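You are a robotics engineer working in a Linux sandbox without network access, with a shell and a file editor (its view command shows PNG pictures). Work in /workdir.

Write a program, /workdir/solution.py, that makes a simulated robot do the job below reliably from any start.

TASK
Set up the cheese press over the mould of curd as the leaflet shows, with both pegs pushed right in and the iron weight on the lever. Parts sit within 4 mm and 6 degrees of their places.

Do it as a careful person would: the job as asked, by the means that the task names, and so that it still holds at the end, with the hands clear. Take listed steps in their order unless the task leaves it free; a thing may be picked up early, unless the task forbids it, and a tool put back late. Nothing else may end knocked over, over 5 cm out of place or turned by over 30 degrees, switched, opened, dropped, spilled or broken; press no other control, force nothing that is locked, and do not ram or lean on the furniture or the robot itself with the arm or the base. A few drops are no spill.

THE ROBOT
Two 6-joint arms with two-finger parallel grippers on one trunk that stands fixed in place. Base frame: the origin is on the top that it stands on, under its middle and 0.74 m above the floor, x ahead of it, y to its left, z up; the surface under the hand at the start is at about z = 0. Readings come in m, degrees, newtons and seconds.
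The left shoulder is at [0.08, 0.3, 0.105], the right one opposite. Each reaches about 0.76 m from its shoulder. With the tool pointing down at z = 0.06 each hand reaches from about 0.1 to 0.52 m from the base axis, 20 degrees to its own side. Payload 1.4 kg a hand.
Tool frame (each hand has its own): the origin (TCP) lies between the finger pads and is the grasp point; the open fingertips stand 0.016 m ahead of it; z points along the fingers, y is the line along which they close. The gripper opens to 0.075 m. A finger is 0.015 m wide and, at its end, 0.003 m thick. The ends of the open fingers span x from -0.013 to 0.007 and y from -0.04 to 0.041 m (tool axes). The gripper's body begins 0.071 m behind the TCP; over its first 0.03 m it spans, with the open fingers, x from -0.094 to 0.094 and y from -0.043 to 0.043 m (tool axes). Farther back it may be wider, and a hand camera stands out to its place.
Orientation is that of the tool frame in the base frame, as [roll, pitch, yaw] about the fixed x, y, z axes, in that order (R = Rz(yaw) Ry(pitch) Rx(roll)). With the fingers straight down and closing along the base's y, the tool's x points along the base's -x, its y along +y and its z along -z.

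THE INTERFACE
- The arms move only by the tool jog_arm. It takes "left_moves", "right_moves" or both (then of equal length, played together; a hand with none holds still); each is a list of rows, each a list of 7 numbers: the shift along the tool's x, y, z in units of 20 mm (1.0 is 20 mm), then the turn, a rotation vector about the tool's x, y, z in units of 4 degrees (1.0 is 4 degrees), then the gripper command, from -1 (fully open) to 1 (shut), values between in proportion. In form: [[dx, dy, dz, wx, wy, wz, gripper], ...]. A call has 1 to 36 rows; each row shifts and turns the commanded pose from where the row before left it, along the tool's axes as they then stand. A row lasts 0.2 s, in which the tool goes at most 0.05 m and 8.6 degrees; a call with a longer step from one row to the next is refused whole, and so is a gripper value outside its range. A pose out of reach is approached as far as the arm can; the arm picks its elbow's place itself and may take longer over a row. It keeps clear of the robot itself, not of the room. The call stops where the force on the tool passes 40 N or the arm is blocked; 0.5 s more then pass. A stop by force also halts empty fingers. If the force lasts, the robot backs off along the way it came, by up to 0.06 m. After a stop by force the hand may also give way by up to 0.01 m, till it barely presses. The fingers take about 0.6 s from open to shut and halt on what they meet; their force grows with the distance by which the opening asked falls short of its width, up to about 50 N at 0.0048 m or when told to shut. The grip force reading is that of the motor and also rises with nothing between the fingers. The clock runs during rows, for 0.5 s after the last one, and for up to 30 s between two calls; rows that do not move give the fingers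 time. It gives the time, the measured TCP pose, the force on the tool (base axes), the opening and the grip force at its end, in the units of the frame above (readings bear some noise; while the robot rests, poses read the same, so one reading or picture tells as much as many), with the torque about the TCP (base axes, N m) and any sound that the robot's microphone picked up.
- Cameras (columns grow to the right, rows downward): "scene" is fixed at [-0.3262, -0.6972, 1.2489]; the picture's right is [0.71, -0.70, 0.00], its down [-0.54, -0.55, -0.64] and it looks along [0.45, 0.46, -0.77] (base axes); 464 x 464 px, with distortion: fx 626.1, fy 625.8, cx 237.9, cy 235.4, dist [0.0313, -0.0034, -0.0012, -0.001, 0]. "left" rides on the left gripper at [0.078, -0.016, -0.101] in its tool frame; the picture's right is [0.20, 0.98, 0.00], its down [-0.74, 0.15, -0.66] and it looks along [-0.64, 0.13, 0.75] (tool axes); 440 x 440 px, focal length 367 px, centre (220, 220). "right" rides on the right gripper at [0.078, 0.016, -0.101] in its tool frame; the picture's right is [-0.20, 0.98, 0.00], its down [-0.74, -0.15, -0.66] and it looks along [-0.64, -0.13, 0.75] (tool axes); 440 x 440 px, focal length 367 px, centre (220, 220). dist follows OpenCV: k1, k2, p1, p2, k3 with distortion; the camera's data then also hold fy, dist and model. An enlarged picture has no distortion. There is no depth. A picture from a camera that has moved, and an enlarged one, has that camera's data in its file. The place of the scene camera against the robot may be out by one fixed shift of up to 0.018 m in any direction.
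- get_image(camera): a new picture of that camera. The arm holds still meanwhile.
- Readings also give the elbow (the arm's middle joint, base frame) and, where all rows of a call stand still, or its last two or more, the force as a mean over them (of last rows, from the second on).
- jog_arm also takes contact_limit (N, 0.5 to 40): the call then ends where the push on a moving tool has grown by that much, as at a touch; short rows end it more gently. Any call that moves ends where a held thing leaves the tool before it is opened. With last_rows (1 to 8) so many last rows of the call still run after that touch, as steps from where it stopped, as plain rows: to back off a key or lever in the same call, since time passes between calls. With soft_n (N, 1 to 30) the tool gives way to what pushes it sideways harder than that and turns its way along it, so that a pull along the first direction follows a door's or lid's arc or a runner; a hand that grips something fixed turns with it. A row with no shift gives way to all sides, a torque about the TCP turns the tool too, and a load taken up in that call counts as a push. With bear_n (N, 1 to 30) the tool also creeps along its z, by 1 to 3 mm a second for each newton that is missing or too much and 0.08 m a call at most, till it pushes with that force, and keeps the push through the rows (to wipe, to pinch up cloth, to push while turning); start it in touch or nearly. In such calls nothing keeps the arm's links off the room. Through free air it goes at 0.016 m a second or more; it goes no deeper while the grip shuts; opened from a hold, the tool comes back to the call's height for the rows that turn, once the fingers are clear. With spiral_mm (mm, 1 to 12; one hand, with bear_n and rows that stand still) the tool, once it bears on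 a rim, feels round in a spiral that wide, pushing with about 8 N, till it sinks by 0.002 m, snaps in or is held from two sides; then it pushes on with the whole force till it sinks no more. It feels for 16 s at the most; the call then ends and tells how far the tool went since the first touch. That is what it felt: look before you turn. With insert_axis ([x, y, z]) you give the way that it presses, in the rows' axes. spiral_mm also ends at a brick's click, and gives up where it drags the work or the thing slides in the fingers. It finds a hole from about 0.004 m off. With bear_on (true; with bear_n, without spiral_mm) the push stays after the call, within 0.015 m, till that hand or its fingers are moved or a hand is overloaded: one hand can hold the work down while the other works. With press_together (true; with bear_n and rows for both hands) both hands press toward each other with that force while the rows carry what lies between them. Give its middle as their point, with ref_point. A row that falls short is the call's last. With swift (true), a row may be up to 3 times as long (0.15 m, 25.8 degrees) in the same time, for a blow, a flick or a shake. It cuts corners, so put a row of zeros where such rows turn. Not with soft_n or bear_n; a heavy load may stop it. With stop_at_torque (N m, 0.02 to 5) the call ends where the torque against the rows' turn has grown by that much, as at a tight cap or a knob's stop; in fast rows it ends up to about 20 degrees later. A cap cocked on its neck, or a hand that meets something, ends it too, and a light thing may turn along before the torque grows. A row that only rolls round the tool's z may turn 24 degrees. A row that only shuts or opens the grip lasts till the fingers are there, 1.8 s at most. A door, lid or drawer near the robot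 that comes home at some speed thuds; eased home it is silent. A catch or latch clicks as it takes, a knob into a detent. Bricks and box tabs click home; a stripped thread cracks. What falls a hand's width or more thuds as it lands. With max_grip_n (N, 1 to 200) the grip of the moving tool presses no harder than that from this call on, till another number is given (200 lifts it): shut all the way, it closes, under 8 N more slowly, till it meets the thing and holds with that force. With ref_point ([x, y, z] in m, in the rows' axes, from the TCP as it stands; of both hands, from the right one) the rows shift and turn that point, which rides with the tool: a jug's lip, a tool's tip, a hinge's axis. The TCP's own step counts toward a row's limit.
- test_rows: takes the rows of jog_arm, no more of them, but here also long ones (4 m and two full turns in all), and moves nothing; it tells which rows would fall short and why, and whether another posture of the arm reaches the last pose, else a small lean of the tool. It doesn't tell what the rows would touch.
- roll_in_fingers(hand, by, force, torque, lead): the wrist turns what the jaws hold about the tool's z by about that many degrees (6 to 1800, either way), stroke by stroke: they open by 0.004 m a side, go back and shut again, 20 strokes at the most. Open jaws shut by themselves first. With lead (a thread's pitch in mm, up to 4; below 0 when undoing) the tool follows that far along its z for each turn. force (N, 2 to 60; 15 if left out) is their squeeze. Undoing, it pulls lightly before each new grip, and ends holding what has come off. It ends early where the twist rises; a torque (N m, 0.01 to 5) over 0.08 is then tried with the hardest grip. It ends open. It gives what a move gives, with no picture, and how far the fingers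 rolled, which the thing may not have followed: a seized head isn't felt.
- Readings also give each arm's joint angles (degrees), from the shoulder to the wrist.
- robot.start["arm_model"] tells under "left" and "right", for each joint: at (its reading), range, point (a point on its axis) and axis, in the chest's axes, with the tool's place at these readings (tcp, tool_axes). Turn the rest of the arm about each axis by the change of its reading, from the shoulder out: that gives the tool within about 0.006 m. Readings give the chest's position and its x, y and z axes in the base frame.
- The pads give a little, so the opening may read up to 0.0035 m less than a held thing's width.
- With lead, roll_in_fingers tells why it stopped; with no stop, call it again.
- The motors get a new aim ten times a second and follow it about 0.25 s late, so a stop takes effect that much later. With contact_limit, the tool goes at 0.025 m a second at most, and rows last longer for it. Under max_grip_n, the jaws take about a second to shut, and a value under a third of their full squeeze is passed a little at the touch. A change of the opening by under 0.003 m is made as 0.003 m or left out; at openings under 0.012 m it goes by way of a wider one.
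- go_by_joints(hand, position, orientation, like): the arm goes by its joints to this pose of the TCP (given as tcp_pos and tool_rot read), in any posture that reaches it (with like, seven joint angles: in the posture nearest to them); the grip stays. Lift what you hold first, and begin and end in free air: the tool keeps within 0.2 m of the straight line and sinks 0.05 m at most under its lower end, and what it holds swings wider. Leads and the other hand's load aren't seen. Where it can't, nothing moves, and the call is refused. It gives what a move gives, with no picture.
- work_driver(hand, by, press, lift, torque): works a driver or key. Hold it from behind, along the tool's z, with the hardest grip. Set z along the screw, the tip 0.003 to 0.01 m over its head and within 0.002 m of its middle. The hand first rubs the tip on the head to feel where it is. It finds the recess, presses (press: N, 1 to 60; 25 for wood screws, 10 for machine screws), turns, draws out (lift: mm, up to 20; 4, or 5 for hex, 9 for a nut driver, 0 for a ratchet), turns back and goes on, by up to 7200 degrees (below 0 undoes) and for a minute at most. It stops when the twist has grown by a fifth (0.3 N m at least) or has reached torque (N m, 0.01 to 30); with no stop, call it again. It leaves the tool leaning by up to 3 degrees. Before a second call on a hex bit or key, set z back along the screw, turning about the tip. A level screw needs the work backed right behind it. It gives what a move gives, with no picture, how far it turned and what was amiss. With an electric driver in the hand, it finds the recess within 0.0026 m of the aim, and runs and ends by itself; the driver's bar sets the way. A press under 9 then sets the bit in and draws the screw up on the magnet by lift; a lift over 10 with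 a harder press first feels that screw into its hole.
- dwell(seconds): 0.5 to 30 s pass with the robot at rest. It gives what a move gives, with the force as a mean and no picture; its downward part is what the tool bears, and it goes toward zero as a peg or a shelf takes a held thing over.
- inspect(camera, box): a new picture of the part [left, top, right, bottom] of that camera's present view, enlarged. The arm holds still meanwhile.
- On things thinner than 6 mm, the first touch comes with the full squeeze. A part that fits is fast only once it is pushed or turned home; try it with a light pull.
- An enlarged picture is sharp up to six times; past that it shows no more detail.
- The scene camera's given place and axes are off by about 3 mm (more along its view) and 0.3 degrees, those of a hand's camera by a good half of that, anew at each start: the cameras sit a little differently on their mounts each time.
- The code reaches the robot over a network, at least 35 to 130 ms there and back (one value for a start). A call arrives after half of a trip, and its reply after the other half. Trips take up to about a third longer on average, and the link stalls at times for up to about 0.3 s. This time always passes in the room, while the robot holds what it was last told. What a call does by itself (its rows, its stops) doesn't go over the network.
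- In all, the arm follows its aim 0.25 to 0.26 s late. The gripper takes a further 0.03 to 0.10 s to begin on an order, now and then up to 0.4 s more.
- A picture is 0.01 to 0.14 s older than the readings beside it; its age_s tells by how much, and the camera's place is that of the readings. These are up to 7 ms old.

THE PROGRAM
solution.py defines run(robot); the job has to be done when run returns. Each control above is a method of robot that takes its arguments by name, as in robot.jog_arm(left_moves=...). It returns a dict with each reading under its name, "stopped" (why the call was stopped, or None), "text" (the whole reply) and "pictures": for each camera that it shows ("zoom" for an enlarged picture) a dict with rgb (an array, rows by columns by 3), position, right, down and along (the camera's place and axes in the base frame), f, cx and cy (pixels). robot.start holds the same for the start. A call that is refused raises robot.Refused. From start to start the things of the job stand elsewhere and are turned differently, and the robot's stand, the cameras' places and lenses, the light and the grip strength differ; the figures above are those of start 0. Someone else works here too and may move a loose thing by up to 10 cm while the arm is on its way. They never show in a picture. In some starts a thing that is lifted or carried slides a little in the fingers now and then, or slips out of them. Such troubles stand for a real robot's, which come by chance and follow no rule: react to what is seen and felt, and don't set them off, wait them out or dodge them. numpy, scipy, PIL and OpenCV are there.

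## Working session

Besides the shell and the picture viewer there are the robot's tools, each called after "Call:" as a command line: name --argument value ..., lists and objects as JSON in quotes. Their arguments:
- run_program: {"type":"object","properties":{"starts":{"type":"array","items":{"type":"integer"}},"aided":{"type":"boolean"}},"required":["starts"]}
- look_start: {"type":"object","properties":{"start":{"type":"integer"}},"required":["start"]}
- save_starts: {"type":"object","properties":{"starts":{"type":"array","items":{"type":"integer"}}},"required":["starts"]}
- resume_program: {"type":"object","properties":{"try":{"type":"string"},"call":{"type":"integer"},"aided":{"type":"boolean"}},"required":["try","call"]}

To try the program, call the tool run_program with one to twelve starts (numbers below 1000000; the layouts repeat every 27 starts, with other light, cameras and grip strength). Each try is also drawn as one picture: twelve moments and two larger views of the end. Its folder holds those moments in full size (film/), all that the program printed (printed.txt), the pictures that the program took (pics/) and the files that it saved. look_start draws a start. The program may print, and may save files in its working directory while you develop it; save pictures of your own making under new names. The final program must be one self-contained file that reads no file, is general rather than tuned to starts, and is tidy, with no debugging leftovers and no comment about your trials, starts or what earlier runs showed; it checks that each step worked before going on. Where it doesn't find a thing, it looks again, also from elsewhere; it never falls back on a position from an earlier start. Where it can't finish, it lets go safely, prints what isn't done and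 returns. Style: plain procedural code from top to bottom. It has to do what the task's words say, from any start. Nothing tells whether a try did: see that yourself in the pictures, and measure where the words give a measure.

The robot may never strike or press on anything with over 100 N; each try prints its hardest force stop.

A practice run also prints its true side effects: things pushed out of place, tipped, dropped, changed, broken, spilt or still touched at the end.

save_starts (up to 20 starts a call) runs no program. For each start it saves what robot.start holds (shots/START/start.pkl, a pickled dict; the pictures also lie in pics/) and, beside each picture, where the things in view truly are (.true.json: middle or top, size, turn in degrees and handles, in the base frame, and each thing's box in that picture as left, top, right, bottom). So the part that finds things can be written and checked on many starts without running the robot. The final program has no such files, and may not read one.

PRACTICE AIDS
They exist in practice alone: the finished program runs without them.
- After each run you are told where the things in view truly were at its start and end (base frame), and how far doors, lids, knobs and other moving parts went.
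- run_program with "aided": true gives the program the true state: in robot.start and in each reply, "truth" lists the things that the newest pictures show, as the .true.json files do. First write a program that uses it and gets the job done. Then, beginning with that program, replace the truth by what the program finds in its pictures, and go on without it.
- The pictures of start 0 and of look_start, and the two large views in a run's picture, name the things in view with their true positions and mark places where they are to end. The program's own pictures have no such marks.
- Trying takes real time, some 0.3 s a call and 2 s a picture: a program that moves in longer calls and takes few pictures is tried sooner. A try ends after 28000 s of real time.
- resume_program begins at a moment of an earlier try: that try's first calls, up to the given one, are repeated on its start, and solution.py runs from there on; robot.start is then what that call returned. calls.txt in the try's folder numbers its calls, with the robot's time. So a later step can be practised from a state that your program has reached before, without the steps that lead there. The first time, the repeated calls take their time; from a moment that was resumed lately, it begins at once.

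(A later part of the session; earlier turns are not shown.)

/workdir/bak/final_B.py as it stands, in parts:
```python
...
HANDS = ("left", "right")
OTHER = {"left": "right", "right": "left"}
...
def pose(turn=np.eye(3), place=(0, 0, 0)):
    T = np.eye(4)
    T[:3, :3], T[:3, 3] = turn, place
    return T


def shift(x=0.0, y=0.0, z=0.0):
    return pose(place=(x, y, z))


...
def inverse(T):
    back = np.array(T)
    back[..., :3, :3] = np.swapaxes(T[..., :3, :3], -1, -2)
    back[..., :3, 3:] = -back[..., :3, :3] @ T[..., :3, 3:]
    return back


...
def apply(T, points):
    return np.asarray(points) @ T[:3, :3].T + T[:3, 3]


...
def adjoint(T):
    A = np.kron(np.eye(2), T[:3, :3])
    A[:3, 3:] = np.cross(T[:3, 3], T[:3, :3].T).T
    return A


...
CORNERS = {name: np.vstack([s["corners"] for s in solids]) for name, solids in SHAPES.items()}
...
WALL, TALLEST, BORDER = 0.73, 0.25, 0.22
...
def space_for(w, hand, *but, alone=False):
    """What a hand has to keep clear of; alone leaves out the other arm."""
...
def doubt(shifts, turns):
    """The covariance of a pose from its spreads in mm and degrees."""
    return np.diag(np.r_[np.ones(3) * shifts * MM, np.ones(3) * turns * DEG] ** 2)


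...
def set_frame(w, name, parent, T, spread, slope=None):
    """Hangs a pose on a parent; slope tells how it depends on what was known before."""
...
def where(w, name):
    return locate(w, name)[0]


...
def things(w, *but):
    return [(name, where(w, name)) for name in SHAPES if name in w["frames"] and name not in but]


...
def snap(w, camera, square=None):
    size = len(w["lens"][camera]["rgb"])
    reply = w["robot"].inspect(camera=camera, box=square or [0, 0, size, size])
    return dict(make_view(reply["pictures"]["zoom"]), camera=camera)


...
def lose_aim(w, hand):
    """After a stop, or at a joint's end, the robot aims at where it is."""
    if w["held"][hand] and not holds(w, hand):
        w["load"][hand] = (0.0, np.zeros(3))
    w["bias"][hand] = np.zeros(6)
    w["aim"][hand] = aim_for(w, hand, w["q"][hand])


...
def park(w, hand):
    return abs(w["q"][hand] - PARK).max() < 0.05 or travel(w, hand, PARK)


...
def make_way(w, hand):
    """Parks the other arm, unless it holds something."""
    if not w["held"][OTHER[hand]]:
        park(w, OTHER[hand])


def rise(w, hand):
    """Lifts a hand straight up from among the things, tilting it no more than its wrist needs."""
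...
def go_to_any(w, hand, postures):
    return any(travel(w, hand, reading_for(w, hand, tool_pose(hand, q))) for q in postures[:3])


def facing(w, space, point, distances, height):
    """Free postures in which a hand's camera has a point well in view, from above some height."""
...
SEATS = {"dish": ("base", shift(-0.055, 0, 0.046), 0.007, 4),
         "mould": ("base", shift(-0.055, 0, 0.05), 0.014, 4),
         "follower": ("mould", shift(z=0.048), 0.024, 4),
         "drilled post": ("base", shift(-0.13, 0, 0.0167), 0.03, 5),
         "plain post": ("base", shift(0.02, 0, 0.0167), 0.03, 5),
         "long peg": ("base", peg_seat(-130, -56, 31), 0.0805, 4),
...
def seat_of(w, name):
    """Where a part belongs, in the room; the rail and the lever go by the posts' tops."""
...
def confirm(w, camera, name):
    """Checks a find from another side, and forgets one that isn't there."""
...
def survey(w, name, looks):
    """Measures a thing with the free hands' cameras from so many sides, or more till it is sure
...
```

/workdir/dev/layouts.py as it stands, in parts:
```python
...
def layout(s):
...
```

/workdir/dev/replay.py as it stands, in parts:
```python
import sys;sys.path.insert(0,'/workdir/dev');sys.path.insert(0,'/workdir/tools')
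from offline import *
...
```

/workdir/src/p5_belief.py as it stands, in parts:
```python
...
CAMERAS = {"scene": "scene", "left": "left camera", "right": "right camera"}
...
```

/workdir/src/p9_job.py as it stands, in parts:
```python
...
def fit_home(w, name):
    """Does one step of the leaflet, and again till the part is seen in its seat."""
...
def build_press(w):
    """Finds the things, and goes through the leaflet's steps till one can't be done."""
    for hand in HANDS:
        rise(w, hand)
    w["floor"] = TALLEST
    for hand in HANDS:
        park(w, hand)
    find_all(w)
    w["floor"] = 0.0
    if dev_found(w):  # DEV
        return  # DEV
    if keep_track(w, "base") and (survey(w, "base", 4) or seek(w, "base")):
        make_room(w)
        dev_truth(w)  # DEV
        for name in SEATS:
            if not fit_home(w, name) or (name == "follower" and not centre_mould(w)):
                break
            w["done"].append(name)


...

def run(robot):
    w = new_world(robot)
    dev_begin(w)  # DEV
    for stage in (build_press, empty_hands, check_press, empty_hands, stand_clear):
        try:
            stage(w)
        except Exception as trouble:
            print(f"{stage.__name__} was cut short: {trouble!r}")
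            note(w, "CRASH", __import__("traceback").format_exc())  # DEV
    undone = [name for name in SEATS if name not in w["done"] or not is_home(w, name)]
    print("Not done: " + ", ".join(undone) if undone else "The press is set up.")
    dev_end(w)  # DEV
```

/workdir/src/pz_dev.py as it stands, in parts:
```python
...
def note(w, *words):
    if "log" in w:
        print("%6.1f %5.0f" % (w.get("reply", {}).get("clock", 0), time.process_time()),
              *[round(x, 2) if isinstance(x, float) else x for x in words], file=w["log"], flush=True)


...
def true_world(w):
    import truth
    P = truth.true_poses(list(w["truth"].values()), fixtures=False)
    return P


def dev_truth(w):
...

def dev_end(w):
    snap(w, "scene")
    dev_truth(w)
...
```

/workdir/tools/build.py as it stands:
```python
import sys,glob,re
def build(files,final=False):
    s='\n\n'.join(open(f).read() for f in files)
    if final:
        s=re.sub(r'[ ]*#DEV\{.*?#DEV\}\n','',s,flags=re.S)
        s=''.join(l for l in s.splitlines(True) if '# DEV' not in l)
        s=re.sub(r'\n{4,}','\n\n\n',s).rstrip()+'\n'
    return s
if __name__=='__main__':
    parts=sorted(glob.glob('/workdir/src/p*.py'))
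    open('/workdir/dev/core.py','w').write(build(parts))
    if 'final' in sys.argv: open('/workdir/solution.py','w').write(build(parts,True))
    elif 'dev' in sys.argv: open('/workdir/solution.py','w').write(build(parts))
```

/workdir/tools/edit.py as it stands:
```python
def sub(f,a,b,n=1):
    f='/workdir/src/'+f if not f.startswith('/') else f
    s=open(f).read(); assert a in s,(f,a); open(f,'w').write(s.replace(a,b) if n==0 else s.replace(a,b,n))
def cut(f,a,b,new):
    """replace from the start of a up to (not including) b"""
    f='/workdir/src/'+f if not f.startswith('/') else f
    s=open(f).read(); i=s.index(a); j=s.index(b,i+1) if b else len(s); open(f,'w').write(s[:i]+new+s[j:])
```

View /workdir/v/a.png

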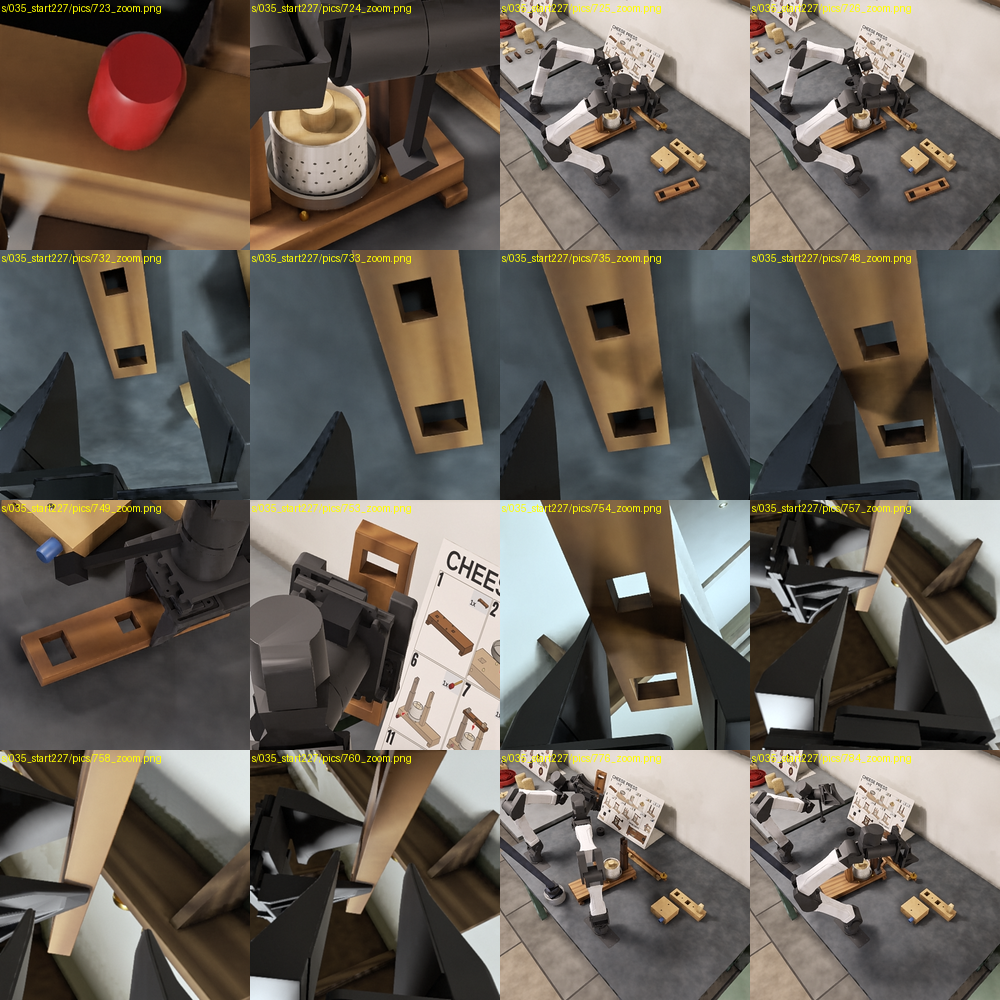

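```bash
cd /workdir && export OMP_NUM_THREADS=1 OPENBLAS_NUM_THREADS=1 && python3 - <<'E'
import sys; sys.path.insert(0,'/workdir/tools')
from edit import sub,cut
sub('p9_job.py','''    """Finds the things, and goes through the leaflet's steps till one can't be done."""
''','''    """Finds the things, and goes through the leaflet's steps till one can't be done."""
    if dev_resume(w):  # DEV
        return  # DEV
''')
sub('pz_dev.py','''def dev_end(w):''','''def dev_resume(w):
    if not os.path.exists("/workdir/dev/RESUME"):
        return False
    import layouts, truth
    start, step = open("/workdir/dev/RESUME").read().strip().split(",")
    snap(w, "scene")
    P = layouts.layout(int(start) % 27)
    P["base"] = true_world(w)["base"]
    for n, T in P.items():
        about = adjoint(pose(T[:3, :3].T))
        set_frame(w, n, "room", T, about @ doubt((2, 2, 0.7), (0.2, 0.2, 1)) @ about.T)
        w["faith"][n], w["lead"][n] = 0.6, 2.0
    ys = np.concatenate([apply(T, CORNERS[n])[:, 1] for n, T in things(w)])
    w["span"] = ys.min(), ys.max()
    for n in list(SEATS)[:list(SEATS).index(step)]:
        parent = SEATS[n][0]
        set_frame(w, n, parent, inverse(where(w, parent)) @ seat_of(w, n), doubt(0.7, 0.3))
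        w["done"].append(n)
    w["astray"].add(step)
    w["gripped"].add(step)
    w["frames"][step] = ("room", shift(0.35, where(w, "base")[1, 3], 0.6))
    for hand in HANDS:
        lose_aim(w, hand)
        rise(w, hand)
    for hand in HANDS:
        park(w, hand)
    for n in ("base", "mould", "lever", "rack", "peg block"):
        confirm(w, "scene", n)
    for hand in HANDS:
        w["held"][OTHER[hand]] = None
        other = dict(w["held"])
        make_way(w, hand)
        space = space_for(w, hand)
        q = facing(w, space, where(w, "base")[:3, 3], w["rng"].uniform(0.4, 0.65, 60000), TALLEST + 0.04)
        go_to_any(w, hand, q)
        for n in ("base", "mould", "lever", "base", "leaflet"):
            confirm(w, hand, n)
    survey(w, "base", 4)
    note(w, "RESUMED")
    ok = fit_home(w, step)
    note(w, "RESUME RESULT", step, ok)
    dev_truth(w)
    w["done"] = []
    return True


def dev_end(w):''')
E
echo "227,rail" > dev/RESUME; python3 tools/build.py dev
```

```text
(no output)
```

Call:
resume_program --try "035_start227" --call 733 --aided true

```text
start 227: the program crashed; ended at 909 s after 0 calls; force stops 0; side effects: none; picture: runs/036_start227/film.png
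truly, at the start (base frame, m): cheese press base middle [0.282, -0.163, 0.027], turned 123.0 degrees; whey dish middle [0.249, 0.126, 0.009], turned -6.0 degrees; cheese mould middle [0.418, 0.093, 0.036], turned 151.0 degrees; round follower middle [0.315, 0.288, 0.019], turned 64.0 degrees; drilled post middle [0.645, -0.305, 0.119], turned 21.0 degrees; plain post middle [0.562, -0.535, 0.119], turned 75.0 degrees; guide rail middle [0.282, -0.573, 0.008], turned 160.0 degrees; square ram middle [0.458, -0.55, 0.047], turned -90.0 degrees; press lever middle [0.488, -0.15, 0.038], turned -90.0 degrees; iron weight middle [0.475, 0.237, 0.017], turned 13.0 degrees; long peg middle [0.332, -0.4, 0.03], turned -90.0 degrees; short peg middle [0.311, -0.46, 0.031], turned -90.0 degrees; leaflet middle [0.661, 0.169, 0.133], turned -86.0 degrees
truly, at the end (base frame, m): cheese press base middle [0.239, -0.088, 0.027], turned 170.0 degrees; whey dish middle [0.295, -0.097, 0.055], turned -61.0 degrees; cheese mould middle [0.293, -0.098, 0.086], turned 133.0 degrees; round follower middle [0.293, -0.098, 0.117], turned -8.0 degrees; drilled post middle [0.367, -0.111, 0.136], turned -10.0 degrees; plain post middle [0.22, -0.085, 0.136], turned 171.0 degrees; guide rail middle [0.456, -0.015, 0.023], turned 80.0 degrees; square ram middle [0.458, -0.55, 0.047], turned -90.0 degrees; press lever middle [0.488, -0.149, 0.038], turned -90.0 degrees; iron weight middle [0.475, 0.237, 0.017], turned 13.0 degrees; short peg middle [0.311, -0.46, 0.031], turned -90.0 degrees; leaflet middle [0.661, 0.169, 0.133], turned -86.0 degrees
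Traceback (most recent call last):
  File "solution.py", line 3045, in run
    w = new_world(robot)
  File "solution.py", line 828, in new_world
    set_frame(w, "scene", "room", camera_pose(start["pictures"]["scene"]), doubt(9, 0.3))
                                              ~~~~~~~~~~~~~~~~~^^^^^^^^^
KeyError: 'scene'
```

```bash
cd /workdir && export OMP_NUM_THREADS=1 OPENBLAS_NUM_THREADS=1 && python3 - <<'E'
import sys; sys.path.insert(0,'/workdir/tools')
from edit import sub,cut
sub('p9_job.py','''def run(robot):
''','''def run(robot):
    dev_pictures(robot)  # DEV
''')
sub('pz_dev.py','''def dev_end(w):''','''def dev_pictures(robot):
    if os.path.exists("/workdir/dev/RESUME"):
        pictures = {}
        for camera in CAMERAS:
            reply = robot.get_image(camera=camera)
            pictures.update(reply["pictures"])
        robot.start["pictures"] = pictures


def dev_end(w):''')
E
python3 tools/build.py dev; sed -n '/^def snap/,/^def /p' src/p5_belief.py
```

```text
def snap(w, camera, square=None):
    size = len(w["lens"][camera]["rgb"])
    reply = w["robot"].inspect(camera=camera, box=square or [0, 0, size, size])
    dev_reply(w, reply)  # DEV
    return dict(make_view(reply["pictures"]["zoom"]), camera=camera)


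def fit_in(w, view, name, extra):
```

Call:
resume_program --try "035_start227" --call 733 --aided true

```text
start 227: the program ran to its end; ended at 2004 s after 648 calls; force stops 0; side effects: none; picture: runs/037_start227/film.png
truly, at the start (base frame, m): cheese press base middle [0.282, -0.163, 0.027], turned 123.0 degrees; whey dish middle [0.249, 0.126, 0.009], turned -6.0 degrees; cheese mould middle [0.418, 0.093, 0.036], turned 151.0 degrees; round follower middle [0.315, 0.288, 0.019], turned 64.0 degrees; drilled post middle [0.645, -0.305, 0.119], turned 21.0 degrees; plain post middle [0.562, -0.535, 0.119], turned 75.0 degrees; guide rail middle [0.282, -0.573, 0.008], turned 160.0 degrees; square ram middle [0.458, -0.55, 0.047], turned -90.0 degrees; press lever middle [0.488, -0.15, 0.038], turned -90.0 degrees; iron weight middle [0.475, 0.237, 0.017], turned 13.0 degrees; long peg middle [0.332, -0.4, 0.03], turned -90.0 degrees; short peg middle [0.311, -0.46, 0.031], turned -90.0 degrees; leaflet middle [0.661, 0.169, 0.133], turned -86.0 degrees
truly, at the end (base frame, m): cheese press base middle [0.239, -0.088, 0.027], turned 170.0 degrees; whey dish middle [0.295, -0.097, 0.055], turned -61.0 degrees; cheese mould middle [0.293, -0.098, 0.086], turned 133.0 degrees; round follower middle [0.293, -0.098, 0.117], turned -8.0 degrees; drilled post middle [0.368, -0.111, 0.136], turned -10.0 degrees; plain post middle [0.22, -0.085, 0.136], turned 170.0 degrees; square ram middle [0.458, -0.55, 0.047], turned -90.0 degrees; press lever middle [0.488, -0.149, 0.038], turned -90.0 degrees; iron weight middle [0.475, 0.237, 0.017], turned 13.0 degrees; short peg middle [0.311, -0.46, 0.031], turned -90.0 degrees
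Not done: dish, mould, follower, drilled post, plain post, long peg, rail, ram, lever, short peg, weight
```

```bash
cd /workdir; grep -a "RESUME\|SEEK\|find \|confirm [a-z]* rail\|ROUTE\|TAKE\|BLOCK\|SHOVE\|CRASH\|watch.*rail\|closed\|STUCK\|TRUTH rail" runs/037_start227/log.txt | cut -c1-7,14-100 | head -90
```

```text
 979.9 RESUMED
 979.9 SEEK rail
 979.9 find scene rail 0.39 WRONG 165mm 59d
1002.1 watch right ['rail'] 40 11.94 [1.1 1.4 1.4]
1006.1 watch right ['rail'] 40 11.94 [1.1 1.1 1.2]
1013.2 watch left ['rail'] 36 11.94 [1.6 1.7 1.7]
1019.9 watch left ['rail'] 29 11.93 [1.5 1.5 1.6]
1024.0 find left rail 0.45 WRONG 44mm 89d
1043.2 watch right ['rail'] 27 6.74 [1.1 1.1 1.2]
1054.3 confirm right rail 0.01 0.96 10.25 faith 0.03 0.02
1054.3 watch right ['rail'] 40 6.74 [1. 1. 1.]
1060.8 confirm right rail 0.0 0.82 7.01 faith -0.1 0.02
1060.8 find right rail 0.4 WRONG 115mm 87d
1106.3 watch left ['rail'] 40 3.75 [1.5 1.5 1.5]
1112.6 confirm left rail 0.0 0.51 4.12 faith 0.15 0.02
1112.6 watch left ['rail'] 40 3.75 [1.2 1.2 1.2]
1115.8 confirm left rail 0.01 0.78 4.09 faith 0.03 0.02
1122.6 watch right ['rail'] 36 3.74 [1.3 1.4 1.4]
1127.8 confirm right rail 0.01 0.87 4.41 faith -0.12 0.02
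1138.0 find scene rail 0.38 WRONG 165mm 59d
1138.0 watch right ['rail'] 40 11.81 [1.1 1.1 1.1]
1154.2 confirm right rail 0.04 0.72 11.91 faith 0.1 0.02
1154.2 watch right ['rail'] 40 11.81 [1. 1. 1.]
1158.1 confirm right rail 0.04 0.73 11.89 faith 0.01 0.02
1162.7 watch left ['rail'] 30 11.81 [1.4 1.5 1.6]
1169.8 watch left ['rail'] 40 11.81 [1.5 1.5 1.5]
1188.5 find left rail 0.7 WRONG 2mm 45d
1222.5 watch right ['rail'] 22 2.29 [1.  1.  1.1]
1227.6 confirm right rail 0.34 0.8 2.99 faith 0.3 0.02
1227.6 watch right ['rail'] 33 1.28 [0.7 0.7 0.8]
1252.6 confirm right rail 0.22 0.94 2.19 faith 0.32 0.02
1252.6 ROUTE rail
1252.6 SHOVE rail left [472.5 102.6  31.5] [465.6  64.7  31.5]
1305.8 watch right ['rail'] 27 14.24 [1.4 1.4 1.5]
1312.8 watch right ['rail'] 29 1.66 [1.  1.1 1.1]
1318.7 confirm right rail 0.23 0.58 2.32 faith 0.16 0.02
1326.7 watch left ['rail'] 40 1.29 [0.8 0.8 0.8]
1333.7 confirm left rail 0.2 0.57 1.84 faith 0.16 0.02
1333.7 watch left ['rail'] 40 1.25 [0.6 0.7 0.7]
1336.6 confirm left rail 0.23 0.75 1.63 faith 0.18 0.02
1336.6 SEEK rail
1336.6 find scene rail 0.37 WRONG 191mm 97d
1357.7 watch right ['rail'] 40 12.13 [1.6 1.8 1.8]
1363.0 watch right ['rail'] 40 12.13 [1.5 1.6 1.7]
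1373.9 watch left ['rail'] 39 12.13 [2.  2.  2.1]
1380.7 watch left ['rail'] 33 12.13 [1.8 1.8 1.9]
1383.6 find left rail 0.44 WRONG 255mm 102d
1427.0 watch right ['rail'] 10 6.41 [1.6 1.6 1.7]
1433.2 confirm right rail 0.0 0.0 6.69 faith 0.21 0.02
1433.2 watch right ['rail'] 10 6.41 [1.3 1.4 1.5]
1443.9 confirm right rail 0.0 0.0 6.55 faith 0.21 0.02
1459.6 watch left ['rail'] 40 6.41 [1.2 1.2 1.3]
1466.1 confirm left rail 0.02 0.68 6.57 faith 0.13 0.02
1466.1 watch left ['rail'] 40 6.41 [1.2 1.2 1.4]
1469.7 confirm left rail 0.03 0.89 6.51 faith -0.01 0.02
1469.7 find right rail 0.0 
1480.9 find scene rail 0.32 WRONG 188mm 98d
1480.9 watch right ['rail'] 40 12.15 [1.3 1.4 1.5]
1498.1 watch right ['rail'] 40 12.15 [1.3 1.4 1.4]
1507.0 watch left ['rail'] 40 12.15 [1.9 1.9 1.9]
1514.3 watch left ['rail'] 40 12.15 [1.8 1.8 1.8]
1539.2 find left rail 0.27 WRONG 134mm 75d
1593.1 find left rail 0.75 WRONG 2mm 36d
1625.8 watch right ['rail'] 19 2.59 [0.9 0.9 1. ]
1631.5 confirm right rail 0.39 0.74 3.02 faith 0.31 0.02
1631.5 watch right ['rail'] 17 1.17 [0.7 0.7 0.8]
1642.8 confirm right rail 0.35 0.89 1.85 faith 0.43 0.02
1642.8 ROUTE rail
1642.8 SHOVE rail left [451.   76.   23.4] [443.6  36.3  23.4]
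1690.8 watch right ['rail'] 25 14.23 [1.3 1.3 1.4]
1697.2 watch right ['rail'] 29 1.42 [0.9 0.9 0.9]
1704.6 confirm right rail 0.59 0.68 1.88 faith 0.33 0.02
1704.6 ROUTE rail
1704.6 SHOVE rail right [ 415.7 -201.9   27.4] [ 430.5 -117.8   27.4]
1747.3 watch right ['rail'] 33 14.23 [1.4 1.7 1.7]
1753.3 watch right ['rail'] 22 14.23 [1.2 1.3 1.3]
1766.2 watch left ['rail'] 40 14.23 [1.4 1.5 1.5]
1773.4 watch left ['rail'] 40 1.47 [0.9 0.9 1. ]
1784.1 confirm left rail 0.03 0.6 1.84 faith 0.09 0.02
1784.1 SEEK rail
1784.1 find scene rail 0.23 WRONG 213mm 100d
1784.1 find left rail 0.23 WRONG 84mm 31d
1784.1 find right rail 0.0 
1826.3 find scene rail 0.22 WRONG 220mm 99d
1844.9 find right rail 0.76 ok 3mm 0d
1844.9 watch right ['rail'] 16 2.54 [1.  1.1 1.1]
1858.6 confirm right rail 0.68 0.68 2.95 faith 0.43 0.02
1858.6 watch right ['rail'] 18 1.09 [0.7 0.8 0.8]
1869.1 confirm right rail 0.57 0.94 1.94 faith 0.6 0.02
1869.1 ROUTE rail 0.2 0 0
```

```bash
cd /workdir; grep -a "ROUTE\|TAKE\|BLOCK\|SHOVE\|RESUME\|CRASH\|closed" runs/037_start227/log.txt | tail -20; ls dev/RESUME; tail -30 runs/037_start227/log.txt | cut -c1-220
```

```text
 979.9    35 RESUMED
1252.6   153 ROUTE rail
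1252.6   161 SHOVE rail left [472.5 102.6  31.5] [465.6  64.7  31.5]
1642.8   327 ROUTE rail
1642.8   332 SHOVE rail left [451.   76.   23.4] [443.6  36.3  23.4]
1704.6   343 ROUTE rail
1704.6   349 SHOVE rail right [ 415.7 -201.9   27.4] [ 430.5 -117.8   27.4]
1869.1   404 ROUTE rail 0.2 0 0
1869.1   404 TAKE rail left [-88.9   0.   19.4] [-0.  -0.3 -0.9] 0
1894.4   405 closed 47.6 51.5
1906.6   406 TAKE rail right [-39.  -11.5   7.9] [ 0.6  0.6 -0.5] 0
1921.0   406 closed 15.7 50.9
1927.6   407 ROUTE rail 1.7 0 0
1978.2   413 RESUME RESULT rail True
dev/RESUME
1978.2   412    fit 638 scene lever q0.66 s0.4 n151 
1978.2   412    fit 638 scene cradle q0.61 s0.6 n63 
1978.2   412    fit 638 scene drilled post q0.53 s0.7 n153 
1978.2   412    fit 638 scene plain post q0.69 s0.7 n117 
1978.2   412    fit 638 scene rack q0.84 s0.3 n372 
1978.2   412    fit 638 scene rail q0.77 s0.5 n82 
1978.2   413    fit 638 scene peg block q0.82 s0.4 n222 
1978.2   413    fit 638 scene weight q0.86 s0.4 n64 
1978.2   413    fit 638 scene ram q0.61 s0.3 n81 
1978.2   413 RESUME RESULT rail True
1978.2   413 TRUTH base [239. -88.   0.] 170.0 believed [241.1 -88.5   0.2]
1978.2   413 TRUTH dish [-56.7  -0.9  55. ] -61.0 0 [0.046, 0.064] believed [-56.1  -1.2  55.2]
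1978.2   413 TRUTH mould [-54.9   0.5  86. ] 133.0 0 [0.05, 0.122] believed [-54.5   0.3  86.4]
1978.2   413 TRUTH follower [-54.9   0.5 117. ] -8.0 0 [0.098, 0.136] believed [-54.1   0.7 117.6]
1978.2   413 TRUTH drilled post [-131.     0.2  136. ] -10.0 0 [0.017, 0.255] believed [-130.     0.5  136. ]
1978.2   413 TRUTH plain post [ 19.2   0.3 136. ] 170.0 0 [0.017, 0.255] believed [ 20.1   0.  136.1]
1978.2   413 TRUTH rail [-55.9   0.3 173. ] -10.0 0 [0.165, 0.181] believed [-55.5  -0.2 173.1]
1978.2   413 TRUTH long peg [-130.5  -26.    31. ] 170.0 90 [0.019, 0.042] believed [-130.3  -25.9   31. ]
1978.2   413 path left 0.04 2
1986.2   413 arrived left [ 0.6 -0.4  1.  -0.5  0.9  0.3]
1986.2   414 path right 0.04 3
2004.3   414 arrived right [-0.3  0.  -0.3 -0.4 -0.3 -0.1]
2004.3   414 TRUTH base [239. -88.   0.] 170.0 believed [241.1 -88.5   0.2]
2004.3   414 TRUTH dish [-56.7  -0.9  55. ] -61.0 0 [0.046, 0.064] believed [-56.1  -1.2  55.2]
2004.3   414 TRUTH mould [-54.9   0.5  86. ] 133.0 0 [0.05, 0.122] believed [-54.5   0.3  86.4]
2004.3   414 TRUTH follower [-54.9   0.5 117. ] -8.0 0 [0.098, 0.136] believed [-54.1   0.7 117.6]
2004.3   414 TRUTH drilled post [-131.     0.2  136. ] -10.0 0 [0.017, 0.255] believed [-130.     0.5  136. ]
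2004.3   414 TRUTH plain post [ 19.2   0.3 136. ] 170.0 0 [0.017, 0.255] believed [ 20.1   0.  136.1]
2004.3   414 TRUTH rail [-55.9   0.3 173. ] -10.0 0 [0.165, 0.181] believed [-55.5  -0.2 173.1]
2004.3   414 TRUTH long peg [-130.5  -26.    31. ] 170.0 90 [0.019, 0.042] believed [-130.3  -25.9   31. ]
```

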